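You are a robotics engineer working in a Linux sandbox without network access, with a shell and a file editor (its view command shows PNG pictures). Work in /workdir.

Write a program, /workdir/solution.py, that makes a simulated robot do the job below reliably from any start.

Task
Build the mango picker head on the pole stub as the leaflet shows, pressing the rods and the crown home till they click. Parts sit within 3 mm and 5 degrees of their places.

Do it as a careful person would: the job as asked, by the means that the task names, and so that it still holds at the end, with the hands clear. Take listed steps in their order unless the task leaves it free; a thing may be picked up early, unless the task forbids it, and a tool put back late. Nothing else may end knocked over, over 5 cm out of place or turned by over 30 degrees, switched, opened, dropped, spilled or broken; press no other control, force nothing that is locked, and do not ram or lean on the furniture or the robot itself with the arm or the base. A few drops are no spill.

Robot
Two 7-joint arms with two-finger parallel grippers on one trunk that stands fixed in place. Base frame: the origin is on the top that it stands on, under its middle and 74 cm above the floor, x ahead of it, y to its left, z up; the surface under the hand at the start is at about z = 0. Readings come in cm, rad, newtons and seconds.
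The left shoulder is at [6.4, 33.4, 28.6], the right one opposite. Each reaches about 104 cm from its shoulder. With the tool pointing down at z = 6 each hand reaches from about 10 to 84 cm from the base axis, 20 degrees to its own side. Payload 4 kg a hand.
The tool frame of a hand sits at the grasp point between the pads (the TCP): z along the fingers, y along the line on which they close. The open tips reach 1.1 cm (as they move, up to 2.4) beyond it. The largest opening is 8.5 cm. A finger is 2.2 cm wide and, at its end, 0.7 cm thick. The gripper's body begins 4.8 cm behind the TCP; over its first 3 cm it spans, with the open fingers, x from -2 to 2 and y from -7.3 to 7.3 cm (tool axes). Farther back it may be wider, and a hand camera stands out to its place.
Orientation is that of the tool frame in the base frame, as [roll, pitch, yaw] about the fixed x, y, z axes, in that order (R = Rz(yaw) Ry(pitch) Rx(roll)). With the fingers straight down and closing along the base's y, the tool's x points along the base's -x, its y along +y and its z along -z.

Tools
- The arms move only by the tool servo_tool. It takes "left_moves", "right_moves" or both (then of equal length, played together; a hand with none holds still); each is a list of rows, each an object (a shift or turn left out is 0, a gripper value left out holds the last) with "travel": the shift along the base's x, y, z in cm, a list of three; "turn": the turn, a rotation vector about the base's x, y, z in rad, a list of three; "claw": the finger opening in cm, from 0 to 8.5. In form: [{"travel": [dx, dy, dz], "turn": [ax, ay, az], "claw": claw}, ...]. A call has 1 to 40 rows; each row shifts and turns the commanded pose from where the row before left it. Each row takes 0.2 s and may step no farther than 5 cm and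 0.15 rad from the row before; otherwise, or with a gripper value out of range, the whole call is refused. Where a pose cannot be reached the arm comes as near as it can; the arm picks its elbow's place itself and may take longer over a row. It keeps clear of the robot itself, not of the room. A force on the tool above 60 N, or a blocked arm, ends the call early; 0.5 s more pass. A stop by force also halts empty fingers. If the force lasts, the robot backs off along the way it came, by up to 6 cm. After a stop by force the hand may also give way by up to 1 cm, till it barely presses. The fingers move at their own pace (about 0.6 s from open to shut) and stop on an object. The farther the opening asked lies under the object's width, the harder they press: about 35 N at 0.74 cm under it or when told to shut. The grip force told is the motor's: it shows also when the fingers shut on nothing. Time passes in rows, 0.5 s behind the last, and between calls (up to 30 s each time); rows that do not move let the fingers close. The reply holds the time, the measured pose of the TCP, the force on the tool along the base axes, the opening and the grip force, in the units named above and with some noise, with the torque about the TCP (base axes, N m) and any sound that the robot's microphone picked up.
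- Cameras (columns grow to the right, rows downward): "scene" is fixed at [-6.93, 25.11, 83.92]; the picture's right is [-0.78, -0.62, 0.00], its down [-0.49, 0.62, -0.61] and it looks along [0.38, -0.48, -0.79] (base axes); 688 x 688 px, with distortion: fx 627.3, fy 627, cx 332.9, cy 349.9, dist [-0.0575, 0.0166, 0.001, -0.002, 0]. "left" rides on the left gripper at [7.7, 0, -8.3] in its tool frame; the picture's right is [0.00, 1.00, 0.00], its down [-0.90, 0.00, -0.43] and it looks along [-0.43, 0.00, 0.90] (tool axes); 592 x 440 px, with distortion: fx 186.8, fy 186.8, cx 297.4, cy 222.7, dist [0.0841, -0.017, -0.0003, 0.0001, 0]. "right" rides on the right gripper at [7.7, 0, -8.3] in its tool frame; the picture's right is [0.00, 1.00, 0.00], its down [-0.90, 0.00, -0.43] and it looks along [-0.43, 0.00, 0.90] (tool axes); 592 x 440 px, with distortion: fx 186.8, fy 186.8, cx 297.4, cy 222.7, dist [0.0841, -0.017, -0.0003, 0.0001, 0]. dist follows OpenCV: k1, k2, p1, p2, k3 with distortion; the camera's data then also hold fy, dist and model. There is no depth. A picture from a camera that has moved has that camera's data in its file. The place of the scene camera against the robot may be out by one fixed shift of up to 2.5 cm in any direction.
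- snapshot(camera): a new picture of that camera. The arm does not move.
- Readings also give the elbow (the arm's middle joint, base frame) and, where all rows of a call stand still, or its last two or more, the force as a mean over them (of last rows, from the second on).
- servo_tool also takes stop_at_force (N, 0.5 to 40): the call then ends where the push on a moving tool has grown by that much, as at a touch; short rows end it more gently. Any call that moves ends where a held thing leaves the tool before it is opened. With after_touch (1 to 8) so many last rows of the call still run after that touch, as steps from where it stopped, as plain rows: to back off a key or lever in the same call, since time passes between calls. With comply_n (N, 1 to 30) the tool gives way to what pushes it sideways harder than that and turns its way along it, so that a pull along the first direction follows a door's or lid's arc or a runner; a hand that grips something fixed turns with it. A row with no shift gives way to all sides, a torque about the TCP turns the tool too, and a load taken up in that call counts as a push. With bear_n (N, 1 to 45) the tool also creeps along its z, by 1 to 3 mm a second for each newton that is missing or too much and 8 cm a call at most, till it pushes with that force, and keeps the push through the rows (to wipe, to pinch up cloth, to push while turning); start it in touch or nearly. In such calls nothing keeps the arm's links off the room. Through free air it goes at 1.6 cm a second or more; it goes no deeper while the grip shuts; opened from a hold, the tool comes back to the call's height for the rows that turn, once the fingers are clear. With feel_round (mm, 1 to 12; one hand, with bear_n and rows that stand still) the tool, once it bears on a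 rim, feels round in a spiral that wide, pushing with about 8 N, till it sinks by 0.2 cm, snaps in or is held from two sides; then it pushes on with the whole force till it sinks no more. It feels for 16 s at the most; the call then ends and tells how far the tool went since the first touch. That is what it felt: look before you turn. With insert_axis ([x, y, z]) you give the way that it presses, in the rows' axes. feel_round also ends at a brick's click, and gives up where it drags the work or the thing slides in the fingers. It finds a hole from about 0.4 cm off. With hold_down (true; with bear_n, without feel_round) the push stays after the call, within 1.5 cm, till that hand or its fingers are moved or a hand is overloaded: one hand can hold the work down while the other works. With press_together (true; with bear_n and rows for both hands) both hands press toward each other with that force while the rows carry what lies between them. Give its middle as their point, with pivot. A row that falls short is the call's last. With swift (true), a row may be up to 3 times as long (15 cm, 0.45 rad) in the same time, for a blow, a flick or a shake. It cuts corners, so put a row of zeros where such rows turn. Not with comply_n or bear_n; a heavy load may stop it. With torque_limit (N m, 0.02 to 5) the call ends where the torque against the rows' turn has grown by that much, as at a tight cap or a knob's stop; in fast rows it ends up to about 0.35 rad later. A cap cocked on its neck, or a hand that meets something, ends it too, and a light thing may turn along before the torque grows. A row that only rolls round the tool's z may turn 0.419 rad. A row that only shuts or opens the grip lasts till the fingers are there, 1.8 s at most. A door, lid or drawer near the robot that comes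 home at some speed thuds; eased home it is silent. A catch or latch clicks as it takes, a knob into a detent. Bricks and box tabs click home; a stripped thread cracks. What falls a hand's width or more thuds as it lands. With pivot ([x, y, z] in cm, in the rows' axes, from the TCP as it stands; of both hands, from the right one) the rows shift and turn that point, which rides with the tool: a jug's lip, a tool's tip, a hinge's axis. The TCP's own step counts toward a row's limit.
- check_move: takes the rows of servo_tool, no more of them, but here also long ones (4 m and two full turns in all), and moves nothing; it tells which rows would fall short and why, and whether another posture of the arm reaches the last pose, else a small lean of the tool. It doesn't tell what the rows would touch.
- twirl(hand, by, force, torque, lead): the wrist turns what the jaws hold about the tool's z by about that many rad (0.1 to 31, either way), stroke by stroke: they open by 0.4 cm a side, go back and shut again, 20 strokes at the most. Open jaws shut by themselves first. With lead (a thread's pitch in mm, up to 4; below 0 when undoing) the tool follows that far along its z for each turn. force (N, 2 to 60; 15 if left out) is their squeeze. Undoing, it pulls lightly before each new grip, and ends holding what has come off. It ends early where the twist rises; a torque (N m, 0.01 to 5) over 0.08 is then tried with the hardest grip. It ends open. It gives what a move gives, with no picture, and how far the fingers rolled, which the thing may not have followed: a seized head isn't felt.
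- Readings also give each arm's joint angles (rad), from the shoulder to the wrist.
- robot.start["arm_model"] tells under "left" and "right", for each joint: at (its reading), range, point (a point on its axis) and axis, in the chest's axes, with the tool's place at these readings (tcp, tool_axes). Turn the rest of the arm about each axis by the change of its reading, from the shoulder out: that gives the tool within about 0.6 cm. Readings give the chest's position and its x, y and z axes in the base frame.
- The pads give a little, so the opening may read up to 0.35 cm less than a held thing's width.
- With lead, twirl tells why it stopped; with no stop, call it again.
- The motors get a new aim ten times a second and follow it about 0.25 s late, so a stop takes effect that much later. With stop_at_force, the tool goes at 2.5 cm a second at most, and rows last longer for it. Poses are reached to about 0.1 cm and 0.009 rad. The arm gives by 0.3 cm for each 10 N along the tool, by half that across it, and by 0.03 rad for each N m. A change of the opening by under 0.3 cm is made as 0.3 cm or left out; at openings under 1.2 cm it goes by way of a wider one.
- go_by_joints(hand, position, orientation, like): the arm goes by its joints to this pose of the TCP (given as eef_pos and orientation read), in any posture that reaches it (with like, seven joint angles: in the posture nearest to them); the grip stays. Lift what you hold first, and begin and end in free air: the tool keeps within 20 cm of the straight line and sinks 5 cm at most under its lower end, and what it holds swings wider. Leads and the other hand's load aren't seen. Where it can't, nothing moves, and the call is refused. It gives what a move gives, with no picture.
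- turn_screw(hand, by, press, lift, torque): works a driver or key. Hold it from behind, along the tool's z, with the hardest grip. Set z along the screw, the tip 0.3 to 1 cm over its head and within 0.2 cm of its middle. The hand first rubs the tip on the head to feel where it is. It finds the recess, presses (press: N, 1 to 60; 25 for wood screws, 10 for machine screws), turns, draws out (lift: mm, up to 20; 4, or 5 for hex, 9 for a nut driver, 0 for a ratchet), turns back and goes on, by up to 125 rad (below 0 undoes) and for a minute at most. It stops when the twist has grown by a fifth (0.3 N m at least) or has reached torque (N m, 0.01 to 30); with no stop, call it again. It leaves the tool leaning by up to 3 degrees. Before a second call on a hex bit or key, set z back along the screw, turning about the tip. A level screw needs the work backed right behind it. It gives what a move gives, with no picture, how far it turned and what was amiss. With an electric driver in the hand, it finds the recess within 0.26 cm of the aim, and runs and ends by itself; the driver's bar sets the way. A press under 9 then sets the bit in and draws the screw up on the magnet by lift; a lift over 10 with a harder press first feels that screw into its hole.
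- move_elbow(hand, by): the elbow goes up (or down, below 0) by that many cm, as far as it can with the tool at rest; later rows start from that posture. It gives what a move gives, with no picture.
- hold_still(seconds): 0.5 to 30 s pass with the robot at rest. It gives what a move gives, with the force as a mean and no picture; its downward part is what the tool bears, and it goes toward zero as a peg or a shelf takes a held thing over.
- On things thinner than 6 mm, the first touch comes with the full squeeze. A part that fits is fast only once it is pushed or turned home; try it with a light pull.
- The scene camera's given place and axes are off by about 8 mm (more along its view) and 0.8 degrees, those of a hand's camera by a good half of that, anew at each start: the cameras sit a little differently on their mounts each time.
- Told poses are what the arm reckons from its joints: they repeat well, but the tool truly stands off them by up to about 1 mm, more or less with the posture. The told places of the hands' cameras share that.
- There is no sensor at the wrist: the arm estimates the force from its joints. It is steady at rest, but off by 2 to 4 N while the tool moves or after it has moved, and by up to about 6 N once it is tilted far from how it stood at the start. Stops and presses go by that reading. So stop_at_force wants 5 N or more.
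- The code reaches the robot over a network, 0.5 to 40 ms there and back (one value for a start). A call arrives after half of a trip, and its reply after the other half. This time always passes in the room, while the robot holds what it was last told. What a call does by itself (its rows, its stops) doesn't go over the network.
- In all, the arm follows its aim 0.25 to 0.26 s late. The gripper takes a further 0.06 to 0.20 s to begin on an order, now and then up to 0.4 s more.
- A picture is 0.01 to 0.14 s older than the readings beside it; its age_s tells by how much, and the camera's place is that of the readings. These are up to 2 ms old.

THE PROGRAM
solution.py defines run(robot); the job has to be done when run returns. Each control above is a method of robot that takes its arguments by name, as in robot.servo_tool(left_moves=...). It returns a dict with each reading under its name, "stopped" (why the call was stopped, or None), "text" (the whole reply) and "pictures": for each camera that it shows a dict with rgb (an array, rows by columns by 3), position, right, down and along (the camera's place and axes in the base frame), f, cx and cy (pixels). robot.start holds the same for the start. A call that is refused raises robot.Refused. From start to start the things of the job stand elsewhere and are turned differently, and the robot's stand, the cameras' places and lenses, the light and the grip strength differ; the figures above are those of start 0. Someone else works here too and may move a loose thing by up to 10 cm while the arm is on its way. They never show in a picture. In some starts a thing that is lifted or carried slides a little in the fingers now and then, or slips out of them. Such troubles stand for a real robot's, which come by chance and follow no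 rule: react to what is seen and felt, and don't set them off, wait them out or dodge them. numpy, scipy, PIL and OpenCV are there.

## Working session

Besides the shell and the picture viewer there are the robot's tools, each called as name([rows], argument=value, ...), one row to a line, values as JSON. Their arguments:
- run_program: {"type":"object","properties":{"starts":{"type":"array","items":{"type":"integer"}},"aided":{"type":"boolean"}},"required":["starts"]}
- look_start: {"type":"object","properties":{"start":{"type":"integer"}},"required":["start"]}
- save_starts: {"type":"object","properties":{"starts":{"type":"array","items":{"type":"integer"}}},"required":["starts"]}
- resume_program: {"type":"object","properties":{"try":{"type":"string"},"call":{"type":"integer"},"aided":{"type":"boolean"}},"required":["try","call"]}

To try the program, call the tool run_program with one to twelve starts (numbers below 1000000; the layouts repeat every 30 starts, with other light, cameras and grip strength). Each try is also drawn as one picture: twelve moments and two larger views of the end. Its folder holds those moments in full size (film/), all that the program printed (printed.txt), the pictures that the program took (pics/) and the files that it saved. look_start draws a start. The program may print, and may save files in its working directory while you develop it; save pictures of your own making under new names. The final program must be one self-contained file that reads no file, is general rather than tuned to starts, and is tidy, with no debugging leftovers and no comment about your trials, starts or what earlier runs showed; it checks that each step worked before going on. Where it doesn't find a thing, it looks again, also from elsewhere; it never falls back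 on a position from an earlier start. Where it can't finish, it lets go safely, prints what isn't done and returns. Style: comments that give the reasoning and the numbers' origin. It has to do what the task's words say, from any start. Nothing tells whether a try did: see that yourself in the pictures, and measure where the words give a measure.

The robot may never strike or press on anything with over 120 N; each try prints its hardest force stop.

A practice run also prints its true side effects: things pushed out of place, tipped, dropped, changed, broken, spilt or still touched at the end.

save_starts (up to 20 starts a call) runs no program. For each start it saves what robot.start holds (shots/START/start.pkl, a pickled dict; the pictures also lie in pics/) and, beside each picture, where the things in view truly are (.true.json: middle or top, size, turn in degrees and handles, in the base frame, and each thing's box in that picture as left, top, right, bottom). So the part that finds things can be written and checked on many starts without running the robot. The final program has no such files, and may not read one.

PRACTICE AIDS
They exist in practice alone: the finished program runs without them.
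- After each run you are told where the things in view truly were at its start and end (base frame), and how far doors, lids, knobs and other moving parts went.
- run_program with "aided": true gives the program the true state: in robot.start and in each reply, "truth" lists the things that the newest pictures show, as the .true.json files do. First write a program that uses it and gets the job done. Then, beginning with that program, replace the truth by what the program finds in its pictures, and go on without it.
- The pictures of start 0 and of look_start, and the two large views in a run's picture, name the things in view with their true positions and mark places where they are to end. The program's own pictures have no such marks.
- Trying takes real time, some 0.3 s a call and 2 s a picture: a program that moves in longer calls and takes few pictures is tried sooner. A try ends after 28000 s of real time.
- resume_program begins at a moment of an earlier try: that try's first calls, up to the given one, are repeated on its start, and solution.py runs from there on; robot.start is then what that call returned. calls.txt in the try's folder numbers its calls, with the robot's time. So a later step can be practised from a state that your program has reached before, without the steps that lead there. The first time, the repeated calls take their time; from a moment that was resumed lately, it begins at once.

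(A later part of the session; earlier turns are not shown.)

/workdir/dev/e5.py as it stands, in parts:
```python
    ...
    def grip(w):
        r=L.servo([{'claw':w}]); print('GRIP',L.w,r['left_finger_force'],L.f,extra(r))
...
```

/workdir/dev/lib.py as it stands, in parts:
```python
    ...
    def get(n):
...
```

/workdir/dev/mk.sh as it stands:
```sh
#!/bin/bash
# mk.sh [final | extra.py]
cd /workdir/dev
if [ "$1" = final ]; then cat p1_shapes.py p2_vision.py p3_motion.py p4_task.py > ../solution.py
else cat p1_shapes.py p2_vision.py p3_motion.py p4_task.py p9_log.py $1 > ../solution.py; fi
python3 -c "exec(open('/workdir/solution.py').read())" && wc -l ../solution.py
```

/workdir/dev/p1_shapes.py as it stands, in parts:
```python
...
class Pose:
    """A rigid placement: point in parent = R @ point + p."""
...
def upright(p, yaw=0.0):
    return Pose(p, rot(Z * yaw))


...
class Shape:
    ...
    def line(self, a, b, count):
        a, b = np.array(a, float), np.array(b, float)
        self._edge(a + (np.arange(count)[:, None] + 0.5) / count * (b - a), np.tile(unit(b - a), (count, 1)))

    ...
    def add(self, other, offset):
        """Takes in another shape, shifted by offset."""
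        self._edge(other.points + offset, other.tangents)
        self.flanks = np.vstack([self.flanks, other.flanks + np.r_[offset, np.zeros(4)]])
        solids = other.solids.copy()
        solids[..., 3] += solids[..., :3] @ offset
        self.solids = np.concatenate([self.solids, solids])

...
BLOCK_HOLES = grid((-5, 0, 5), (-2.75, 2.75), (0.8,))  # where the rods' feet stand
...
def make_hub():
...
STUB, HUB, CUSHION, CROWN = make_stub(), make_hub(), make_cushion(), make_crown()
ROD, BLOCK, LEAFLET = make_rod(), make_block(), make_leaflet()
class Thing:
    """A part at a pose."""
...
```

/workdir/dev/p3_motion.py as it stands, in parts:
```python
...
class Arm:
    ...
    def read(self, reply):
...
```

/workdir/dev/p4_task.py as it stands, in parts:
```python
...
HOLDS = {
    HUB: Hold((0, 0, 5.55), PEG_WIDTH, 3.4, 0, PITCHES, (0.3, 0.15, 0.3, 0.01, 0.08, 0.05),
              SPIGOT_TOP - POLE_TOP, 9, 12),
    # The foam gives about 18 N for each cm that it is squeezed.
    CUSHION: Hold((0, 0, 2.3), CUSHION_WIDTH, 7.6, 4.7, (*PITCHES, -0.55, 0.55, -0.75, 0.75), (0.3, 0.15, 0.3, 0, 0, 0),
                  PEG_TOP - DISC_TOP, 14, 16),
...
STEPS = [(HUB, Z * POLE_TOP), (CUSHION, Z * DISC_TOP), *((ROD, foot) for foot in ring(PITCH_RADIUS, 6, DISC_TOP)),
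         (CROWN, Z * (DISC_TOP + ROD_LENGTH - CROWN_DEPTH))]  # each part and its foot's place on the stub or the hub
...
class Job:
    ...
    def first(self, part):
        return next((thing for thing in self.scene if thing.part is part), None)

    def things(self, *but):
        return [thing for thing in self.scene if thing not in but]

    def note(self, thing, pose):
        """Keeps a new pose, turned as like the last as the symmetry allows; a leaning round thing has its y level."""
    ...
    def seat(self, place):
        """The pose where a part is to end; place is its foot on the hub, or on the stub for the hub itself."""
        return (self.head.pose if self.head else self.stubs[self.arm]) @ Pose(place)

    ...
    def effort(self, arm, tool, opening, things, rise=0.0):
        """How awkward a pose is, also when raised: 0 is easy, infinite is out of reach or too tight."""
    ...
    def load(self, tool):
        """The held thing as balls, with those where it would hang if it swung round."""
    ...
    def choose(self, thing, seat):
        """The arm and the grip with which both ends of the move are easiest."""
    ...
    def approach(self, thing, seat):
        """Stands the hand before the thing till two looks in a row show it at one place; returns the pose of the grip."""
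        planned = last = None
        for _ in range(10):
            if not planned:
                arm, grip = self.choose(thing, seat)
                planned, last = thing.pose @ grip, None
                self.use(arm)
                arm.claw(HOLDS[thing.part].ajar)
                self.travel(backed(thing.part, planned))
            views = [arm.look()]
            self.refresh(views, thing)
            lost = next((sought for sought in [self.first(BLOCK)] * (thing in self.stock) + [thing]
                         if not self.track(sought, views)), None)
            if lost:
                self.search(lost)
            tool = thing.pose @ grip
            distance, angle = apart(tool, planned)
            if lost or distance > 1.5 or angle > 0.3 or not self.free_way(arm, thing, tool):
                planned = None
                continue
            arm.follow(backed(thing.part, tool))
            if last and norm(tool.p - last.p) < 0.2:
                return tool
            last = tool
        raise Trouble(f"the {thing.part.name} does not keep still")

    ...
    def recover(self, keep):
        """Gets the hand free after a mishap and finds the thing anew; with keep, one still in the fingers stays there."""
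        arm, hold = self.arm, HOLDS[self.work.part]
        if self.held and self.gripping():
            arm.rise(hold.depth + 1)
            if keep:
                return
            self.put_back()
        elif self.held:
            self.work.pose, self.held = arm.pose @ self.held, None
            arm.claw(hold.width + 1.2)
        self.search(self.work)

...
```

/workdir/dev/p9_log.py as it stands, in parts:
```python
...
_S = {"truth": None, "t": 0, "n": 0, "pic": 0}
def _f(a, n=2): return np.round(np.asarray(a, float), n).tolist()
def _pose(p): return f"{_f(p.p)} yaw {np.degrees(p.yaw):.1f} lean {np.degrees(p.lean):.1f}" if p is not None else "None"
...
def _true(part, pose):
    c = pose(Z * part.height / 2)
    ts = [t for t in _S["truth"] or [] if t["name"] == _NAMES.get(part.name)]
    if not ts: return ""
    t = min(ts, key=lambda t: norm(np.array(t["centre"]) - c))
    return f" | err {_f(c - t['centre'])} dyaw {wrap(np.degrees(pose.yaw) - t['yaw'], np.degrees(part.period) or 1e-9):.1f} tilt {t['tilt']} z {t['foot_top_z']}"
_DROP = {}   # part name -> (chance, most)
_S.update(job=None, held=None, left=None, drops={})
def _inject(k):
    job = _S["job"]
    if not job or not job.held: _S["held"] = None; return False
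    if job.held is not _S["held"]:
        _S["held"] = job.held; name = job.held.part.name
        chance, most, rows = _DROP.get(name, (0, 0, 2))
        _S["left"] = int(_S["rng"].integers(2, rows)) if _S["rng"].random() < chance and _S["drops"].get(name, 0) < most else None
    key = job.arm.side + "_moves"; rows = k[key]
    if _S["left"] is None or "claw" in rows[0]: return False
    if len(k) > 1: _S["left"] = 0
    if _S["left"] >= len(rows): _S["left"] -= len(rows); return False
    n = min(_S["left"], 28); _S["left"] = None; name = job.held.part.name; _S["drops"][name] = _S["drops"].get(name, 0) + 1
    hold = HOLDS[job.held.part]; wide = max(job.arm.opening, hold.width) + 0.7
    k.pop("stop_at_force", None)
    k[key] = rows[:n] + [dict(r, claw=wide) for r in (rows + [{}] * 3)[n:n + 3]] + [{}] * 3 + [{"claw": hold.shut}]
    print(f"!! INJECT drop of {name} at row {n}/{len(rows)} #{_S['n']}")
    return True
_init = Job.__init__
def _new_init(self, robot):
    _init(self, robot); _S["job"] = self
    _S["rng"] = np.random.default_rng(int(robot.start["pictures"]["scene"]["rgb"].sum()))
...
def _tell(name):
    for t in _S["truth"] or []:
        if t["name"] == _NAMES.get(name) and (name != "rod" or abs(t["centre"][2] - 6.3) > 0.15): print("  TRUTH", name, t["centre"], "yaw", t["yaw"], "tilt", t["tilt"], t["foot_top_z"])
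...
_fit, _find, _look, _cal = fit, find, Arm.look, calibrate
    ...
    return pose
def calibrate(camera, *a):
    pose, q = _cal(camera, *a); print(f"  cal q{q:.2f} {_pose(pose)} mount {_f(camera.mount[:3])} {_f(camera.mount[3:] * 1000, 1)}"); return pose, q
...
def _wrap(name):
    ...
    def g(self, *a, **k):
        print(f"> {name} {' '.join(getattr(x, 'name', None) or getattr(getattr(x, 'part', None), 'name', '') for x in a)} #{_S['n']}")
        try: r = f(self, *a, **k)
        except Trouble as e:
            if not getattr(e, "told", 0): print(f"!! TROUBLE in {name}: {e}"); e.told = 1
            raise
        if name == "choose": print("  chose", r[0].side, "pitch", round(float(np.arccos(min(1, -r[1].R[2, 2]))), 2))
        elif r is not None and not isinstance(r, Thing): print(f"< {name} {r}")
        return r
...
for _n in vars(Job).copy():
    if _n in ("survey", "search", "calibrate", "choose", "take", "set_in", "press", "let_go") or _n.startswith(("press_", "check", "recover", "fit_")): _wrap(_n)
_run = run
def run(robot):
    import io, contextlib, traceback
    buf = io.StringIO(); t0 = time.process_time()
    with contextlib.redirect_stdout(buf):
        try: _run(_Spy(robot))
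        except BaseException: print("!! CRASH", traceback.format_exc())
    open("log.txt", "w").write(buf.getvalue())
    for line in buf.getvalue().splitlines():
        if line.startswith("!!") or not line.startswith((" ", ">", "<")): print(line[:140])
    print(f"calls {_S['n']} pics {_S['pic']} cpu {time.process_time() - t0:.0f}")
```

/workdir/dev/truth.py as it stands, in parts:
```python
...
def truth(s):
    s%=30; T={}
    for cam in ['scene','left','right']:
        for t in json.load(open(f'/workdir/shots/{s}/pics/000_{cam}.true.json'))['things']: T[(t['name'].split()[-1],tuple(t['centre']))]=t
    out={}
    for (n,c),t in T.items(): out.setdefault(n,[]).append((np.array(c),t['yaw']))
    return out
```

```bash
cd /workdir/dev && python3 - <<'EOF'
s=open('p4_task.py').read()
s=s.replace('"""Stands the hand before the thing till two looks in a row show it at one place; returns the pose of the grip."""','"""Keeps the hand before the thing till two looks in a row show it at one place; returns the grip\'s pose."""')
s=s.replace('"""Gets the hand free after a mishap and finds the thing anew; with keep, one still in the fingers stays there."""','"""Frees the hand after a mishap and finds the thing anew; with keep, one still in the fingers stays there."""')
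open('p4_task.py','w').write(s)
s=open('p9_log.py').read()
old=s[s.index("def _inject(k):"):s.index("_init = Job.__init__")]
new='''def _inject(k):
    job = _S["job"]
    if not job or not job.held: _S["held"] = None; return False
    part = job.work.part; name = part.name
    if not _S["held"]:
        _S["held"] = True
        chance, most, rows = _DROP.get(name, (0, 0, 2))
        _S["left"] = int(_S["rng"].integers(1, rows)) if _S["rng"].random() < chance and _S["drops"].get(name, 0) < most and not _S.get("stray") else None
        _S["stray"] = False
    key = job.arm.side + "_moves"; rows = k[key]
    if _S["left"] is None or "claw" in rows[0]: return False
    if len(k) > 1: _S["left"] = 0
    if _S["left"] >= len(rows): _S["left"] -= len(rows); return False
    n = min(_S["left"], 28); _S["left"] = None; _S["drops"][name] = _S["drops"].get(name, 0) + 1
    hold = HOLDS[part]; wide = max(job.arm.opening, hold.width) + 0.7
    k.pop("stop_at_force", None)
    k[key] = rows[:n] + [dict(r, claw=wide) for r in (rows + [{}] * 3)[n:n + 3]] + [{}] * 3 + [{"claw": hold.shut}]
    print(f"!! INJECT drop of {name} at row {n}/{len(rows)} #{_S['n']}"); _S["stray"] = True
    return True
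'''
s=s.replace(old,new)
s=s.replace('''def calibrate(camera, *a):''','''_fallen = find_fallen
def find_fallen(part, views, *a, **k):
    global fit
    keep, seen = fit, []
    def fit(thing, *a, **k):
        pose, q = _fit(thing, *a, **k); seen.append((round(q, 2), _f(pose(Z * part.height / 2), 1), round(np.degrees(pose.lean)))); return pose, q
    t = time.process_time()
    try: pose = _fallen(part, views, *a, **k)
    finally: fit = keep
    print(f"  fallen {part.name} in {len(views)} {time.process_time() - t:.1f}s: {_pose(pose)}{_true(part, pose) if pose else ''}\\n    cands {len(seen)} {sorted(seen)[::-1][:6]}")
    _tell(part.name)
    print(f"found {part.name}: {pose and (_f(pose(Z * part.height / 2), 1), round(np.degrees(pose.lean)))} {_true(part, pose)[:60] if pose else ''}")
    return pose
def calibrate(camera, *a):''')
s=s.replace('''print("  chose", r[0].side, "pitch", round(float(np.arccos(min(1, -r[1].R[2, 2]))), 2))
        elif r is not None and not isinstance(r, Thing)''','''print("  chose", r[0].side, "pitch", round(float(np.arccos(min(1, -r[1].R[2, 2]))), 2))
        elif r is not None and not isinstance(r, (Thing, Pose))''')
s=s.replace('''print(f"!! TROUBLE in {name}: {e}")''','''print(f"  TROUBLE in {name}: {e}")''')
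s=s.replace('''"let_go") or _n.startswith(("press_", "check", "recover", "fit_"))''','''"let_go", "put_back", "withdraw", "refresh") or _n.startswith(("press_", "see_", "recover", "fit_"))''')
s=s.replace("print(line[:140])","print(line[:130])")
open('p9_log.py','w').write(s)
EOF
cat > t_plan.py <<'EOF'
exec(open('/workdir/dev/lib.py').read())
class Fake: pass
for s in map(int,sys.argv[1:]) if sys.argv[1:] else range(30):
    rb=Fake(); rb.start=pickle.load(open(f'/workdir/shots/{s}/start.pkl','rb')); job=Job(rb); T=truth(s)
    for n,part in (('hub',HUB),('cushion',CUSHION),('crown',CROWN),('block',BLOCK),('leaflet',LEAFLET)):
        if n in T: job.note(Thing(part,None),upright(T[n][0][0]*(1,1,0),np.radians(T[n][0][1])))
    stub=None
    for f in sorted(glob.glob(f'/workdir/runs/01[1-5]_start{s}/log.txt')):
        m=re.findall(r'cal q[\d.]+ (\[.*?\]) yaw ([-\d.]+)',open(f).read())
        if m: stub=upright(eval(m[-1][0]),np.radians(float(m[-1][1])))
    if stub is None or not job.first(BLOCK): print(s,'no stub/block'); continue
    job.note(Thing(STUB,None),stub); job.stubs={a:stub for a in job.arms}
    job.stock={Thing(ROD,job.first(BLOCK).pose@Pose(h)):h for h in BLOCK_HOLES}; job.scene+=job.stock
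    job.arm=job.arms[1]; out=[]; t=time.time()
    for part,place in STEPS:
        th=job.first(part)
        if th is None: out.append('?'); continue
        try:
            arm,g=job.choose(th,job.seat(place)); job.arm=arm
            out.append(f"{part.name[:2]}:{arm.side[0]}{np.arccos(min(1,-g.R[2,2])):.1f}/{job.effort(arm,th.pose@g,HOLDS[part].ajar,job.things(th),13):.1f}")
        except Trouble as e: out.append(f'{part.name}:XXX')
        job.scene.remove(th)
        if job.head: job.head.part.add(part,place)
        else: job.head=Thing(make_hub(),job.seat(place)); job.scene.append(job.head)
    print(s,' '.join(out),round(time.time()-t,1))
EOF
cd /workdir; export OMP_NUM_THREADS=1; dev/mk.sh && python3 dev/t_plan.py
```

```text
1630 ../solution.py
0 hu:l0.0/0.1 cu:r0.0/0.5 ro:l0.0/1.1 ro:l0.0/0.3 ro:l0.0/1.3 ro:l0.0/0.4 ro:l0.2/0.8 ro:l0.2/0.2 cr:l0.0/0.4 3.5
1 hu:l0.0/0.3 cu:l0.0/0.6 ro:l0.0/1.1 ro:l0.0/0.2 ro:l0.0/1.0 ro:l0.0/0.2 ro:l0.0/0.2 ro:l0.0/0.0 cr:l0.0/1.1 2.9
2 hu:l0.0/0.1 cu:l0.0/0.6 ro:l0.0/1.1 ro:l0.0/0.3 ro:l0.2/0.5 ro:r0.0/0.2 ro:r0.2/0.3 ro:r0.0/0.1 cr:r0.0/0.2 2.8
3 hu:l0.0/0.1 cu:l0.0/0.4 ro:l0.0/2.2 ro:l0.0/1.4 ro:l0.0/1.2 ro:l0.0/0.8 ro:l0.0/0.1 ro:l0.0/0.1 cr:r0.0/1.2 3.3
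4 hu:r0.0/0.1 cu:r0.0/0.4 ro:r0.0/1.0 ro:r0.0/0.3 ro:r0.0/1.2 ro:r0.0/0.3 ro:l0.0/0.1 ro:l0.0/0.0 cr:l0.0/0.3 2.4
5 hu:l0.0/0.1 cu:l0.0/1.6 ro:l0.0/1.1 ro:l0.0/0.2 ro:l0.0/1.0 ro:l0.0/0.8 ro:l0.0/1.2 ro:r0.0/0.1 cr:r0.0/0.2 3.3
6 hu:l0.0/0.1 cu:l0.0/2.0 ro:l0.0/1.1 ro:l0.0/0.3 ro:l0.0/1.0 ro:l0.0/0.2 ro:l0.0/0.0 ro:l0.0/0.0 cr:l0.0/0.3 3.6
7 hu:l0.0/0.3 cu:l0.5/1.8 ro:l0.0/1.0 ro:l0.0/0.2 ro:l0.0/1.0 ro:l0.0/0.2 ro:l0.0/0.1 ro:l0.0/0.1 cr:r0.0/0.4 3.0
8 hu:r0.0/0.1 cu:r0.0/2.1 ro:r0.0/0.9 ro:r0.0/0.2 ro:r0.0/0.9 ro:r0.0/0.2 ro:r0.0/0.7 ro:r0.0/0.1 cr:r0.0/0.3 2.7
9 hu:l0.0/0.3 cu:l0.0/0.7 ro:l0.0/1.0 ro:l0.2/0.2 ro:l0.0/1.4 ro:l0.2/0.4 ro:l0.2/0.4 ro:l0.2/0.8 cr:l0.0/0.2 3.8
10 hu:r0.0/0.0 cu:r0.0/0.6 ro:l0.0/1.1 ro:l0.0/0.6 ro:l0.0/1.1 ro:l0.0/0.5 ro:l0.0/0.5 ro:l0.0/0.1 cr:l0.0/0.8 3.0
11 hu:l0.0/0.1 cu:l0.0/0.3 ro:l0.2/1.0 ro:l0.2/0.2 ro:l0.2/1.7 ro:l0.4/0.2 ro:l0.4/1.8 ro:l0.3/0.8 cr:l0.0/0.3 2.9
12 hu:l0.0/0.1 cu:r0.0/0.4 ro:r0.0/1.1 ro:r0.0/0.2 ro:r0.0/1.9 ro:r0.0/0.2 ro:l0.0/0.1 ro:l0.0/0.0 cr:l0.0/0.3 2.5
13 hu:r0.0/0.2 cu:r0.0/1.5 ro:l0.0/1.1 ro:l0.0/0.2 ro:l0.0/1.1 ro:l0.0/0.2 ro:l0.0/0.5 ro:l0.0/0.4 cr:r0.0/0.2 2.6
14 hu:l0.0/0.1 cu:r0.0/0.3 ro:l0.0/1.3 ro:l0.0/1.2 ro:l0.2/0.5 ro:l0.2/0.5 ro:l0.4/0.4 ro:r0.0/0.5 cr:r0.0/0.3 3.6
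15 hu:l0.0/1.5 cu:l0.0/0.4 ro:l0.0/1.0 ro:l0.0/0.7 ro:l0.2/0.5 ro:r0.0/0.2 ro:r0.0/0.3 ro:r0.0/0.1 cr:r0.0/0.7 2.4
16 hu:l0.0/0.2 cu:l0.4/1.4 ro:l0.0/1.1 ro:l0.0/0.3 ro:l0.0/1.3 ro:l0.0/0.6 ro:l0.2/0.6 ro:r0.0/0.1 cr:r0.0/0.2 3.1
17 hu:l0.0/1.0 cu:l0.0/1.1 ro:l0.0/1.0 ro:l0.0/0.2 ro:l0.0/1.0 ro:l0.0/0.2 ro:l0.0/0.2 ro:l0.0/0.1 cr:l0.0/0.3 2.8
18 hu:l0.0/0.2 cu:l0.0/0.5 ro:l0.2/0.6 ro:r0.0/0.3 ro:r0.2/1.5 ro:r0.0/0.4 ro:r0.2/0.5 ro:r0.0/0.4 cr:r0.0/0.2 2.6
19 hu:r0.0/0.3 cu:r0.0/0.3 ro:r0.0/1.0 ro:r0.0/0.2 ro:r0.2/0.6 ro:r0.0/0.3 ro:l0.0/0.1 ro:l0.0/0.0 cr:l0.0/0.9 2.2
20 hu:r0.0/0.2 cu:r0.0/1.1 ro:r0.0/1.0 ro:r0.0/0.2 ro:r0.0/1.0 ro:r0.0/0.2 ro:r0.0/0.3 ro:r0.0/0.1 cr:r0.0/0.2 2.6
21 hu:l0.0/0.1 cu:l0.0/0.8 ro:l0.2/0.5 ro:r0.0/0.3 ro:r0.0/1.0 ro:r0.0/0.2 ro:r0.0/0.3 ro:r0.0/0.1 cr:r0.0/0.2 2.4
22 hu:l0.0/0.1 cu:l0.0/0.9 ro:l0.0/1.1 ro:l0.0/0.2 ro:l0.0/1.0 ro:l0.0/0.9 ro:l0.0/1.1 ro:r0.0/0.1 cr:r0.0/0.3 3.8
23 no stub/block
24 hu:l0.0/0.1 cu:l0.0/0.4 ro:l0.0/1.2 ro:l0.0/1.3 ro:l0.0/0.9 ro:l0.0/0.4 ro:l0.0/0.2 ro:l0.0/0.1 cr:r0.4/0.5 3.2
25 hu:l0.0/0.1 cu:l0.0/0.6 ro:l0.2/0.5 ro:r0.0/0.2 ro:r0.0/1.1 ro:r0.0/0.2 ro:r0.0/0.3 ro:r0.0/0.1 cr:r0.0/0.2 2.4
26 hu:l0.0/1.1 cu:l0.0/0.4 ro:l0.2/0.5 ro:l0.2/0.2 ro:r0.0/1.1 ro:r0.0/0.2 ro:r0.0/0.3 ro:r0.0/0.1 cr:r0.0/0.3 3.4
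27 hu:l0.0/0.1 cu:l0.0/0.7 ro:l0.0/1.1 ro:l0.0/0.2 ro:l0.0/1.2 ro:l0.0/0.4 ro:l0.0/1.4 ro:l0.2/0.3 cr:r0.0/0.2 2.6
28 hu:l0.0/0.3 cu:l0.0/0.3 ro:l0.2/0.5 ro:l0.3/0.2 ro:l0.4/0.4 ro:l0.4/0.7 ro:l0.4/0.9 ro:r0.2/0.4 cr:r0.0/0.2 4.2
29 hu:r0.0/0.2 cu:r0.0/0.4 ro:l0.0/1.1 ro:l0.0/0.2 ro:l0.0/1.3 ro:l0.0/0.8 ro:l0.2/1.2 ro:l0.2/0.3 cr:l0.0/0.6 2.5
```

```bash
cd /workdir/dev && cat > x_inj.py <<'EOF'

_DROP.update(hub=(0.4, 1, 22), cushion=(0.6, 1, 22), rod=(0.4, 2, 28), crown=(0.5, 1, 30))
EOF
./mk.sh x_inj.py
```

```text
1632 ../solution.py
```

run_program(starts=[17,7,11,29], aided=true)

```text
start 17: the program ran to its end; ended at 691 s after 372 calls; force stops 0; side effects: none; picture: runs/016_start17/film.png
truly, at the start (base frame, cm): picker hub middle [26.3, 12.7, 3.0], turned -136.0 degrees; fruit cushion middle [35.6, 28.1, 1.6], turned 146.0 degrees; basket rod middle [23.4, -7.5, 6.3], turned -113.0 degrees; basket rod middle [21.5, -12.1, 6.3], turned -113.0 degrees; basket rod middle [19.5, -16.7, 6.3], turned -113.0 degrees; basket rod middle [28.5, -9.6, 6.3], turned -113.0 degrees; basket rod middle [26.5, -14.2, 6.3], turned -113.0 degrees; basket rod middle [24.6, -18.8, 6.3], turned -113.0 degrees; finger crown middle [46.3, -4.9, 3.5], turned 15.0 degrees; leaflet middle [68.9, -0.5, 13.3], turned -84.0 degrees; rod block middle [24.0, -13.1, 1.7], turned -113.0 degrees
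truly, at the end (base frame, cm): picker hub middle [34.0, 0.0, 8.0], turned -90.0 degrees; fruit cushion middle [33.9, 0.0, 10.6], turned 106.0 degrees; basket rod middle [38.1, 2.4, 14.5], turned -150.0 degrees; basket rod middle [33.9, -4.8, 14.5], turned 2.0 degrees; basket rod middle [38.1, -2.4, 14.5], turned -61.0 degrees; basket rod middle [29.8, -2.4, 14.5], turned -47.0 degrees; basket rod middle [34.0, 4.8, 14.5], turned -162.0 degrees; finger crown middle [34.0, 0.0, 22.3], turned -30.0 degrees
Mishap with the cushion: stopped in row 8 (left hand): the held thing left the tool; the commanded pose is now the measured one
found cushion: ([37.1, 21.3, 1.5], 0)  | err [-0.08, -0.02, -0.05] dyaw -0.0 tilt 0 z [0.0, 3.1]
!! INJECT drop of cushion at row 1/2 #78
Mishap with the cushion: INJECTED: the held thing left the tool
found cushion: ([37.2, 21.2, 1.6], 0)  | err [-0.03, -0.02, -0.05] dyaw -0.0 tilt 0 z [0.0, 3.1]
!! INJECT drop of rod at row 0/1 #124
Mishap with the rod: INJECTED: the held thing left the tool
Mishap with the rod: the rod does not go into its place
found rod: ([24.6, -18.7, 6.1], 1)  | err [0.02, 0.24, -0.18] dyaw -0.0 tilt 0 z [0.8, 11.8]
!! INJECT drop of rod at row 1/3 #236
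Mishap with the rod: INJECTED: the held thing left the tool
found rod: ([21.5, -12.1, 6.2], 0)  | err [-0.04, -0.03, -0.09] dyaw -0.0 tilt 0 z [0.8, 11.8]
!! INJECT drop of crown at row 10/18 #324
Mishap with the crown: INJECTED: the held thing left the tool
found crown: ([47.0, -4.0, 3.4], 0)  | err [0.06, -0.08, -0.05] dyaw -0.3 tilt 0 z [0.0, 6.9]
The picker head is built; the six rods and the crown clicked.
calls 372 pics 82 cpu 95

start 7: the program ran to its end; ended at 622 s after 337 calls; force stops 0; side effects: none; picture: runs/016_start7/film.png
truly, at the start (base frame, cm): picker hub middle [17.7, -2.7, 3.0], turned 154.0 degrees; fruit cushion middle [42.3, 1.0, 1.6], turned -96.0 degrees; basket rod middle [38.4, -7.6, 6.3], turned -103.0 degrees; basket rod middle [37.3, -12.5, 6.3], turned -103.0 degrees; basket rod middle [36.2, -17.3, 6.3], turned -103.0 degrees; basket rod middle [43.8, -8.8, 6.3], turned -103.0 degrees; basket rod middle [42.7, -13.7, 6.3], turned -103.0 degrees; basket rod middle [41.6, -18.6, 6.3], turned -103.0 degrees; finger crown middle [30.1, 20.6, 3.5], turned 72.0 degrees; leaflet middle [66.7, 0.5, 13.3], turned -89.0 degrees; rod block middle [40.0, -13.1, 1.7], turned -103.0 degrees
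truly, at the end (base frame, cm): picker hub middle [34.0, 5.0, 8.0], turned 150.0 degrees; fruit cushion middle [34.0, 5.0, 10.6], turned -80.0 degrees; basket rod middle [38.2, 7.4, 14.5], turned 164.0 degrees; basket rod middle [33.9, 0.2, 14.5], turned -23.0 degrees; basket rod middle [29.8, 7.4, 14.5], turned -135.0 degrees; basket rod middle [38.1, 2.6, 14.5], turned -60.0 degrees; basket rod middle [29.8, 2.6, 14.5], turned -45.0 degrees; basket rod middle [34.0, 9.8, 14.5], turned -179.0 degrees; finger crown middle [34.0, 5.0, 22.3], turned 30.0 degrees; rod block middle [39.9, -13.1, 1.7], turned -103.0 degrees
!! INJECT drop of rod at row 15/20 #81
Mishap with the rod: INJECTED: the held thing left the tool
found rod: ([51.8, 18.6, 0.4], 90)  | err [-0.09, -0.05, 0.0] dyaw 0.0 tilt 90 z [-0.1, 0.9]
!! INJECT drop of rod at row 4/15 #182
Mishap with the rod: INJECTED: the held thing left the tool
found rod: ([38.6, -0.1, 0.4], 90)  | err [0.05, -0.01, 0.0] dyaw 0.0 tilt 90 z [-0.1, 0.9]
!! INJECT drop of crown at row 0/20 #280
Mishap with the crown: INJECTED: the held thing left the tool
found crown: ([29.4, 20.3, 3.4], 0)  | err [-0.22, -0.04, -0.05] dyaw 0.2 tilt 0 z [0.0, 6.9]
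The picker head is built; the six rods and the crown clicked.
calls 337 pics 70 cpu 53

start 11: the program ran to its end; ended at 613 s after 321 calls; force stops 0; side effects: none; picture: runs/016_start11/film.png
truly, at the start (base frame, cm): picker hub middle [22.1, -7.4, 3.0], turned 75.0 degrees; fruit cushion middle [50.4, 11.7, 1.6], turned 112.0 degrees; basket rod middle [21.2, -30.9, 6.3], turned -86.0 degrees; basket rod middle [21.6, -35.9, 6.3], turned -86.0 degrees; basket rod middle [22.0, -40.9, 6.3], turned -86.0 degrees; basket rod middle [26.7, -30.5, 6.3], turned -86.0 degrees; basket rod middle [27.1, -35.5, 6.3], turned -86.0 degrees; basket rod middle [27.4, -40.5, 6.3], turned -86.0 degrees; finger crown middle [35.4, 14.3, 3.5], turned 83.0 degrees; leaflet middle [65.8, -21.2, 13.3], turned -106.0 degrees; rod block middle [24.3, -35.7, 1.7], turned -86.0 degrees
truly, at the end (base frame, cm): picker hub middle [34.0, -15.0, 8.0], turned 90.0 degrees; fruit cushion middle [34.0, -15.0, 10.6], turned 83.0 degrees; basket rod middle [38.1, -12.6, 14.5], turned -87.0 degrees; basket rod middle [34.0, -19.8, 14.5], turned -29.0 degrees; basket rod middle [29.8, -12.6, 14.5], turned 127.0 degrees; basket rod middle [38.2, -17.4, 14.5], turned -44.0 degrees; basket rod middle [29.8, -17.4, 14.5], turned -82.0 degrees; basket rod middle [33.9, -10.2, 14.5], turned -89.0 degrees; finger crown middle [34.0, -15.0, 22.3], turned 90.0 degrees
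!! INJECT drop of rod at row 16/25 #115
Mishap with the rod: INJECTED: the held thing left the tool
found rod: ([25.9, -18.0, 0.4], 90)  | err [-0.21, -0.04, 0.0] dyaw -0.0 tilt 90 z [-0.1, 0.9]
!! INJECT drop of rod at row 8/19 #220
Mishap with the rod: INJECTED: the held thing left the tool
found rod: ([32.1, -25.4, 5.5], 1)  | err [-0.05, -0.02, 0.01] dyaw -0.0 tilt 0 z [0.0, 11.0]
The picker head is built; the six rods and the crown clicked.
calls 321 pics 62 cpu 39

start 29: the program ran to its end; ended at 750 s after 385 calls; force stops 1, the hardest at 62 N; side effects: none; picture: runs/016_start29/film.png
truly, at the start (base frame, cm): picker hub middle [18.1, 18.1, 3.0], turned 169.0 degrees; fruit cushion middle [43.1, -12.9, 1.6], turned 135.0 degrees; basket rod middle [21.6, -22.4, 6.3], turned -103.0 degrees; basket rod middle [20.5, -27.3, 6.3], turned -103.0 degrees; basket rod middle [19.3, -32.2, 6.3], turned -103.0 degrees; basket rod middle [26.9, -23.6, 6.3], turned -103.0 degrees; basket rod middle [25.8, -28.5, 6.3], turned -103.0 degrees; basket rod middle [24.7, -33.4, 6.3], turned -103.0 degrees; finger crown middle [35.7, 28.1, 3.5], turned 165.0 degrees; leaflet middle [64.0, -16.1, 13.3], turned -95.0 degrees; rod block middle [23.1, -27.9, 1.7], turned -103.0 degrees
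truly, at the end (base frame, cm): picker hub middle [29.0, -5.0, 8.0], turned 150.0 degrees; fruit cushion middle [29.0, -5.0, 10.6], turned 101.0 degrees; basket rod middle [33.1, -7.4, 14.5], turned -45.0 degrees; basket rod middle [24.8, -7.4, 14.5], turned -127.0 degrees; basket rod middle [33.2, -2.6, 14.5], turned 109.0 degrees; basket rod middle [28.9, -9.8, 14.5], turned -105.0 degrees; basket rod middle [24.8, -2.6, 14.5], turned -4.0 degrees; basket rod middle [29.0, -0.2, 14.5], turned -104.0 degrees; finger crown middle [29.0, -5.0, 22.3], turned 150.0 degrees
!! INJECT drop of rod at row 2/19 #107
Mishap with the rod: INJECTED: the held thing left the tool
found rod: ([21.1, -30.4, 3.9], 90)  | err [0.08, 0.07, 0.1] dyaw 0.0 tilt 90 z [3.2, 4.4]
Mishap with the rod: the rod cannot be reached
found rod: ([21.1, -30.4, 4.0], 90)  | err [0.11, 0.09, 0.16] dyaw -0.0 tilt 90 z [3.2, 4.4]
!! INJECT drop of rod at row 0/17 #171
Mishap with the rod: INJECTED: the held thing left the tool
Mishap with the rod: the rod does not go into its place
found rod: ([20.7, -27.6, 6.3], 7)  | err [0.19, 0.12, 0.0] dyaw 0.0 tilt 6 z [0.8, 11.8]
Mishap with the rod: stopped in row 5 (left hand): the force on the tool passed its limit at 62 N (the readings are from after the
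found rod: ([35.7, -5.8, 0.4], 90)  | err [-0.16, 0.12, 0.0] dyaw 0.0 tilt 90 z [0.0, 0.9]
!! INJECT drop of crown at row 14/30 #335
Mishap with the crown: INJECTED: the held thing left the tool
found crown: ([37.0, 19.4, 3.4], 0)  | err [-0.17, 0.1, -0.05] dyaw 0.2 tilt 0 z [0.0, 6.9]
The picker head is built; the six rods and the crown clicked.
calls 385 pics 82 cpu 64
```

```bash
cd /workdir; n=$(grep -n "INJECT drop of rod at row 0/17" runs/016_start29/log.txt | cut -d: -f1); sed -n "$((n-6)),$((n+105))p" runs/016_start29/log.txt | grep -v "PIC" | sed 's/ el\[[^]]*\]//; s/ q3 [-0-9.]*//' | cut -c1-215
```

```text
   #168 t370 l servo 14  p[24.91, -7.32, 22.67] F[-0.7, -0.8, -1.1] w0.81/32.2 q7 -0.02  
  fit rod q0.79 [24.64, -7.35, 12.27] yaw 59.8 lean 0.8 moved [-0.1, -0.08, 0.0] | err [-0.2, -0.21, -0.03] dyaw -0.0 tilt 5 z [12.2, 23.3]
  fit hub q0.73 [28.87, -4.86, 5.07] yaw 89.8 lean 0.0 moved [-0.01, 0.01, 0.1] | err [-0.13, 0.14, 0.07] dyaw -0.2 tilt 0 z [5.0, 11.0]
   #170 t370 l servo 1  p[24.96, -7.25, 21.41] F[1.2, -1.7, -0.6] w0.81/31.3 q7 -0.03  
   #171 t371 l servo 1  p[24.82, -7.32, 21.4] F[0.1, -1.3, -1.2] w0.81/31.5 q7 -0.05  
!! INJECT drop of rod at row 0/17 #171
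   #172 t373 l servo 7 {'claw': 0} p[24.82, -7.35, 21.11] F[0.4, -1.5, -0.1] w0.81/31.8 q7 -0.05  STOP INJECTED: the held thing left the tool
  TROUBLE in set_in: INJECTED: the held thing left the tool
Mishap with the rod: INJECTED: the held thing left the tool
> recover  #172
   #173 t374 l servo 2  p[24.76, -7.33, 23.54] F[-1.2, -0.9, -2.0] w0.81/32.3 q7 -0.02  
> set_in  #173
   #174 t376 l servo 8  p[24.85, -7.19, 22.61] F[0.3, -1.4, -1.0] w0.81/31.8 q7 -0.47  
  fit rod q0.77 [24.97, -7.53, 12.04] yaw 89.6 lean 1.9 moved [0.26, -0.32, -0.17] | err [-0.14, 0.12, 1.43] dyaw -0.0 tilt 3 z [10.6, 21.7]
  fit hub q0.77 [28.87, -4.88, 5.05] yaw 89.7 lean 0.0 moved [-0.01, -0.01, 0.08] | err [-0.13, 0.12, 0.05] dyaw -0.3 tilt 0 z [5.0, 11.0]
   #176 t377 l servo 1  p[24.83, -7.19, 21.5] F[0.3, -1.6, -1.5] w0.81/31.6 q7 -0.47  
   #177 t380 l servo 17 {'stop_at_force': 9} p[24.79, -7.3, 21.1] F[0.0, -1.5, 0.3] w0.81/32.1 q7 -0.48  STOP stopped in row 10 (left hand): the force on the tool changed by as much as was asked; the commanded pose 
   #178 t397 l servo 1 {'bear_n': 12, 'feel_round': 3} p[24.99, -7.3, 20.88] F[-2.2, -0.6, 8.2] w0.81/32.0 q7 -0.47 {'the left tool went since the first touch': [0.19, -0.07, -0.18]} 
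  TROUBLE in set_in: the rod does not go into its place
Mishap with the rod: the rod does not go into its place
> recover  #178
   #179 t398 l servo 2  p[25.15, -7.17, 22.72] F[-0.3, -0.5, -0.5] w0.81/31.6 q7 -0.44  
   #180 t398 l servo 1  p[24.82, -7.31, 23.26] F[0.3, -2.6, -1.8] w0.81/32.4 q7 -0.44  
> put_back  #180
   #181 t402 l servo 15  p[20.45, -27.15, 15.31] F[-1.0, -1.5, 0.1] w0.81/31.9 q7 -0.37  
   #182 t406 l servo 22 {'stop_at_force': 8} p[20.46, -27.26, 12.68] F[-0.2, -4.2, -0.2] w0.81/31.3 q7 -0.39  STOP stopped in row 19 (left hand): the force on the tool changed by as much as was asked; the commanded 
> let_go  #182
   #183 t407 l servo 1 {'claw': 2.0} p[20.42, -27.18, 12.69] F[0.1, -1.4, -1.7] w1.96/0.1 q7 -0.38  
   #184 t409 l servo 4  p[20.44, -27.13, 18.21] F[0.5, -2.0, -0.9] w1.96/0.1 q7 -0.35  
> search rod #184
   #185 t411 l servo 10  p[20.4, -27.15, 31.96] F[0.7, -0.4, -1.8] w1.96/0.0 q7 -0.22  
   #186 t417 l servo 26  p[36.0, 16.12, 40.0] F[0.4, -0.4, 0.0] w1.96/0.0 q7 -2.08  
   #187 t418 l servo 1  p[36.02, 16.04, 39.96] F[-0.4, -2.2, -0.6] w1.96/0.1 q7 -2.10  
   #188 t424 l go_by 0  p[54.96, 27.02, 74.98] F[2.8, -1.4, -0.5] w1.96/0.1 q7 -0.21  
   #189 t430 r go_by 0  p[36.0, -16.0, 39.94] F[-0.4, 0.4, -0.1] w1.96/0.0 q7 -2.09  
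   #190 t432 r servo 10  p[28.45, -29.29, 32.0] F[-1.1, 1.9, -0.2] w1.96/0.1 q7 -1.66  
   #192 t435 r servo 9  p[31.45, -27.58, 32.05] F[-1.2, 1.3, -0.6] w1.96/0.1 q7 -0.90  
   #194 t438 r servo 13  p[31.12, -22.02, 32.09] F[-2.0, -0.5, -0.6] w1.96/0.1 q7 0.33  
   #196 t441 r servo 13  p[25.61, -21.38, 32.04] F[-1.6, 0.3, -0.3] w1.96/0.0 q7 1.54  
> refresh  rod #197
  fit rod block q0.73 [23.24, -27.87, -0.0] yaw 77.4 lean 0.0 moved [0.24, -0.09, 0.0] | err [0.14, 0.03, -0.0] dyaw 0.4 tilt 0 z [0.0, 3.4]
  fallen rod in 4 3.7s: [20.65, -26.95, 0.84] yaw 77.4 lean 6.6 | err [0.19, 0.12, 0.0] dyaw 0.0 tilt 6 z [0.8, 11.8]
    cands 21 [(0.92, [21.1, -30.5, 4.0], 91), (0.91, [21.1, -30.4, 3.9], 90), (0.9, [21.0, -30.5, 3.9], 88), (0.87, [21.1, -30.5, 4.0], 89), (0.85, [20.8, -30.5, 3.0], 80), (0.77, [21.4, -22.5, 6.3], 1)]
  TRUTH rod [21.0, -30.5, 3.8] yaw -25.0 tilt 90 [3.2, 4.4]
  TRUTH rod [24.8, -2.7, 14.5] yaw -3.0 tilt 0 [9.0, 20.0]
  TRUTH rod [28.9, -0.2, 14.5] yaw -103.0 tilt 0 [9.0, 20.0]
found rod: ([20.7, -27.6, 6.3], 7)  | err [0.19, 0.12, 0.0] dyaw 0.0 tilt 6 z [0.8, 11.8]
> take rod  #197
> choose rod  #197
  chose left pitch 0.2
   #198 t453 r servo 32  p[35.98, -15.9, 40.11] F[-0.2, 0.8, -0.6] w1.96/0.1 q7 -2.08  
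   #199 t459 r go_by 0  p[55.0, -27.04, 75.03] F[-1.3, 0.6, -0.8] w1.96/0.1 q7 -0.22  
   #200 t465 l go_by 0  p[36.02, 16.01, 40.01] F[-0.2, -1.1, -1.8] w1.96/0.1 q7 -2.08  
   #201 t466 l servo 1 {'claw': 2.4} p[36.02, 16.01, 40.0] F[-0.4, -1.2, -1.8] w2.37/0.0 q7 -2.08  
   #202 t473 l servo 29  p[20.2, -27.47, 16.95] F[-0.2, -1.1, -1.0] w2.37/0.1 q7 -0.42  
> refresh  rod #203
  fit rod block q0.80 [22.98, -27.81, -0.0] yaw 77.4 lean 0.0 moved [-0.26, 0.06, 0.0] | err [-0.12, 0.09, -0.0] dyaw 0.4 tilt 0 z [0.0, 3.4]
  fit rod q0.92 [20.19, -26.9, 0.84] yaw -72.8 lean 6.6 moved [-0.46, 0.05, 0.0] | err [-0.12, 0.2, 0.0] dyaw 0.0 tilt 6 z [0.8, 11.8]
   #204 t474 l servo 2  p[20.02, -27.49, 17.04] F[0.0, -1.6, -1.5] w2.37/0.0 q7 -0.66  
> refresh  rod #205
  fit rod block q0.84 [22.94, -27.8, -0.0] yaw 77.4 lean 0.0 moved [-0.04, 0.01, -0.0] | err [-0.16, 0.1, -0.0] dyaw 0.4 tilt 0 z [0.0, 3.4]
  fit rod q0.81 [20.09, -26.94, 0.84] yaw -68.6 lean 6.6 moved [-0.11, -0.03, 0.0] | err [-0.19, 0.18, 0.0] dyaw -0.0 tilt 6 z [0.8, 11.8]
> choose rod  #205
  chose left pitch 0.2
   #206 t475 l servo 1 {'claw': 2.4} p[19.92, -27.46, 17.05] F[-0.5, -1.0, -1.2] w2.37/0.1 q7 -0.66  
   #207 t476 l servo 4  p[20.25, -27.3, 16.98] F[0.0, -1.0, -1.6] w2.37/0.0 q7 -0.46  
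> refresh  rod #208
  fit rod block q0.81 [22.97, -27.78, -0.0] yaw 77.3 lean 0.0 moved [0.04, 0.02, 0.0] | err [-0.13, 0.12, -0.0] dyaw 0.3 tilt 0 z [0.0, 3.4]
  fit rod q0.88 [20.12, -26.89, 0.84] yaw -69.8 lean 6.6 moved [0.03, 0.05, -0.0] | err [-0.16, 0.22, 0.0] dyaw -0.0 tilt 6 z [0.8, 11.8]
   #209 t477 l servo 1  p[20.24, -27.31, 16.99] F[-0.4, -1.2, -1.3] w2.37/0.1 q7 -0.44  
> refresh  rod #210
  fit rod block q0.81 [22.95, -27.77, -0.0] yaw 77.4 lean 0.0 moved [-0.02, 0.0, 0.0] | err [-0.15, 0.13, -0.0] dyaw 0.4 tilt 0 z [0.0, 3.4]
  fit rod q0.88 [20.11, -26.89, 0.84] yaw -69.9 lean 6.6 moved [-0.01, 0.0, 0.0] | err [-0.17, 0.22, 0.0] dyaw -0.0 tilt 6 z [0.8, 11.8]
   #211 t478 l servo 1  p[20.23, -27.32, 16.99] F[-0.4, -1.1, -1.3] w2.37/0.1 q7 -0.44  
   #212 t482 l servo 20 {'stop_at_force': 8} p[20.42, -27.69, 11.18] F[-1.0, -1.4, 0.0] w2.37/0.0 q7 -0.48  
   #213 t483 l servo 1 {'claw': 0.0} p[20.44, -27.67, 11.18] F[0.1, -0.8, 0.2] w0.81/32.2 q7 -0.48  
   #214 t484 l servo 4  p[20.39, -27.66, 15.74] F[0.3, -0.8, -1.6] w0.81/32.3 q7 -0.45  
> set_in  #214
   #215 t488 l servo 14  p[24.63, -6.91, 22.63] F[0.7, -0.2, -1.1] w0.81/31.6 q7 -0.17  
  fit rod q0.78 [24.65, -7.44, 12.36] yaw -74.7 lean 1.3 moved [-0.01, -0.2, 0.11] | err [-0.18, 0.09, 0.06] dyaw -0.0 tilt 2 z [12.3, 23.3]
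  fit hub q0.74 [28.83, -4.84, 5.07] yaw 90.6 lean 0.0 moved [-0.05, 0.02, 0.09] | err [-0.17, 0.16, 0.07] dyaw -0.4 tilt 0 z [5.0, 11.0]
   #217 t489 l servo 1  p[24.64, -6.92, 21.24] F[-0.1, -1.7, -1.5] w0.81/31.6 q7 -0.20  
   #218 t493 l servo 17 {'stop_at_force': 9} p[24.7, -6.99, 19.53] F[-0.5, -0.4, -1.3] w0.81/31.6 q7 -0.22  
> press   #218
   #219 t494 l servo 2  p[24.69, -7.0, 19.48] F[-0.6, -1.5, 0.1] w0.81/32.1 q7 -0.23  
   #220 t495 l servo 2  p[24.66, -7.0, 19.37] F[-1.4, -2.5, 2.8] w0.81/32.3 q7 -0.22  
   #221 t496 l servo 2  p[24.71, -7.06, 19.36] F[-1.7, -0.7, 7.8] w0.81/31.9 q7 -0.22  
   #222 t496 l servo 2  p[24.68, -7.05, 19.35] F[-1.8, -0.5, 9.5] w0.81/31.6 q7 -0.23  
   #223 t497 l servo 2  p[24.63, -7.08, 19.24] F[-2.6, -0.5, 10.9] w0.81/32.0 q7 -0.23 {'heard': 'snap'} 
   #224 t498 l servo 2  p[24.7, -7.03, 19.36] F[-1.4, -2.8, -1.2] w0.81/32.0 q7 -0.23  
> let_go  #224
   #225 t499 l servo 1 {'claw': 2.0} p[24.7, -6.96, 19.28] F[0.1, -1.7, -2.5] w1.96/0.1 q7 -0.23  
   #226 t500 l servo 4  p[24.72, -6.93, 24.87] F[-0.5, -0.9, -2.1] w1.96/0.1 q7 -0.14  
> see_home rod   #226
  fit hub q0.76 [28.86, -4.82, 5.04] yaw 90.5 lean 0.1 moved [-0.02, 0.04, 0.07] | err [-0.15, 0.17, 0.04] dyaw -0.5 tilt 0 z [5.0, 11.0]
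  fit rod q0.94 [24.71, -7.3, 9.02] yaw -69.9 lean 0.5 moved [0.01, -0.01, -0.04] | err [-0.15, 0.06, 0.02] dyaw -0.0 tilt 0 z [9.0, 20.0]
> fit_part rod  #227
> take rod  #227
> choose rod  #227
  chose left pitch 0.0
```

```bash
cd /workdir; grep -h -A1 "  fallen" runs/016_*/log.txt | grep -v "^--" | cut -c1-250 | sed 's/yaw.*//' 
```

```text
  fallen rod in 4 8.8s: [29.93, -21.77, 0.4] 
    cands 21 [(0.86, [26.5, -30.6, 6.3], 0), (0.85, [21.5, -35.9, 6.4], 1), (0.85, [21.1, -31.0, 6.3], 1), (0.84, [21.2, -30.9, 6.4], 0), (0.83, [25.9, -18.0, 0.6], 91), (0.83, [25.9, -18.0, 0.6], 89)]
  fallen rod in 4 3.4s: [32.2, -25.39, 0.01] 
    cands 21 [(0.88, [29.7, -12.9, 14.7], 0), (0.86, [29.7, -12.9, 14.7], 0), (0.83, [21.1, -30.9, 6.3], 0), (0.81, [21.2, -30.9, 6.4], 1), (0.77, [21.1, -30.9, 6.4], 0), (0.72, [29.8, -17.6, 14.7], 1)]
  fallen cushion in 4 22.1s: [37.12, 21.28, 0.0] 
    cands 13 [(0.82, [37.1, 21.3, 1.2], 1), (0.81, [37.1, 21.3, 1.2], 4), (0.81, [37.1, 21.3, 1.2], 4), (0.8, [37.2, 21.3, 1.2], 6), (0.8, [37.1, 21.3, 1.2], 2), (0.77, [37.1, 21.3, 1.2], 9)]
  fallen cushion in 4 17.9s: [37.17, 21.18, 0.0] 
    cands 13 [(0.81, [37.2, 21.2, 1.2], 4), (0.81, [37.2, 21.2, 1.2], 4), (0.81, [37.2, 21.2, 1.2], 4), (0.8, [37.2, 21.2, 1.2], 5), (0.79, [37.2, 21.2, 1.2], 6), (0.79, [37.2, 21.2, 1.2], 3)]
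  fallen rod in 4 3.5s: [24.65, -18.57, 0.62] 
    cands 21 [(0.82, [28.6, -9.5, 6.2], 1), (0.79, [26.6, -14.0, 6.2], 1), (0.79, [19.6, -16.5, 6.2], 1), (0.75, [24.6, -18.7, 6.1], 1), (0.74, [24.6, -18.7, 6.1], 1), (0.66, [3.9, -2.6, 5.5], 49)]
  fallen rod in 4 3.6s: [21.48, -12.12, 0.71] 
    cands 21 [(0.87, [21.5, -12.1, 6.2], 0), (0.85, [33.9, 4.9, 14.5], 1), (0.82, [29.8, 2.4, 14.4], 0), (0.79, [23.5, -7.6, 6.2], 2), (0.73, [29.9, -2.5, 14.5], 0), (0.58, [3.8, -2.7, 4.6], 41)]
  fallen crown in 4 6.7s: [46.96, -3.98, 0.0] 
    cands 13 [(0.6, [47.0, -4.0, 3.4], 0), (0.46, [46.9, -4.3, 3.3], 9), (0.41, [46.9, -4.4, 2.8], 14), (0.31, [46.4, -3.4, 2.7], 26), (0.29, [47.0, -3.1, 2.4], 29), (0.28, [46.2, -4.0, 2.5], 21)]
  fallen rod in 4 8.0s: [23.36, -25.43, 3.93] 
    cands 21 [(0.89, [21.1, -30.4, 3.9], 90), (0.89, [21.1, -30.4, 3.9], 90), (0.89, [21.1, -30.4, 3.9], 89), (0.84, [21.2, -30.2, 3.9], 88), (0.73, [21.6, -22.4, 6.3], 1), (0.71, [25.8, -28.6, 6.3], 1)]
  fallen rod in 4 5.1s: [23.39, -25.4, 3.97] 
    cands 21 [(0.9, [21.1, -30.4, 4.0], 90), (0.89, [21.1, -30.4, 4.0], 90), (0.89, [21.1, -30.4, 4.0], 90), (0.88, [21.1, -30.4, 4.0], 90), (0.87, [21.1, -30.4, 4.0], 90), (0.84, [26.9, -23.7, 6.4], 1)]
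  fallen rod in 4 3.7s: [20.65, -26.95, 0.84] 
    cands 21 [(0.92, [21.1, -30.5, 4.0], 91), (0.91, [21.1, -30.4, 3.9], 90), (0.9, [21.0, -30.5, 3.9], 88), (0.87, [21.1, -30.5, 4.0], 89), (0.85, [20.8, -30.5, 3.0], 80), (0.77, [21.4, -22.5, 6.3], 1)]
  fallen rod in 4 4.4s: [37.24, -0.49, 0.4] 
    cands 21 [(0.91, [35.7, -5.8, 0.4], 88), (0.9, [35.7, -5.8, 0.3], 91), (0.89, [35.7, -5.8, 0.3], 91), (0.89, [28.6, -9.7, 14.5], 0), (0.87, [32.9, -7.5, 14.5], 0), (0.87, [28.6, -9.7, 14.5], 0)]
  fallen crown in 4 8.9s: [37.03, 19.4, 0.0] 
    cands 13 [(0.71, [37.0, 19.4, 3.4], 0), (0.52, [36.8, 19.3, 3.3], 8), (0.36, [37.9, 19.4, 2.1], 18), (0.34, [37.9, 20.2, 2.7], 14), (0.33, [37.7, 18.5, 2.5], 41), (0.32, [37.9, 18.9, 2.0], 52)]
  fallen rod in 4 11.8s: [47.03, 21.28, 0.4] 
    cands 21 [(0.87, [51.8, 18.6, 0.2], 90), (0.87, [51.8, 18.5, 0.2], 89), (0.85, [51.8, 18.6, 0.2], 90), (0.8, [43.5, -9.1, 6.3], 1), (0.64, [37.1, -12.8, 6.1], 1), (0.61, [49.5, 19.9, 0.2], 91)]
  fallen rod in 4 3.8s: [34.33, -3.63, 0.4] 
    cands 21 [(0.89, [38.6, -0.1, 0.4], 90), (0.87, [38.6, -0.1, 0.4], 89), (0.87, [38.5, -0.1, 0.4], 89), (0.87, [34.1, 9.8, 14.5], 0), (0.74, [30.0, 2.6, 14.6], 1), (0.7, [43.8, -9.1, 6.4], 1)]
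  fallen crown in 4 7.1s: [29.38, 20.26, 0.0] 
    cands 13 [(0.65, [29.4, 20.3, 3.2], 0), (0.48, [29.2, 20.0, 2.8], 11), (0.45, [29.1, 20.5, 2.8], 13), (0.32, [30.3, 21.0, 2.6], 13), (0.32, [29.2, 21.3, 2.2], 17), (0.31, [30.3, 19.7, 3.0], 16)]
```

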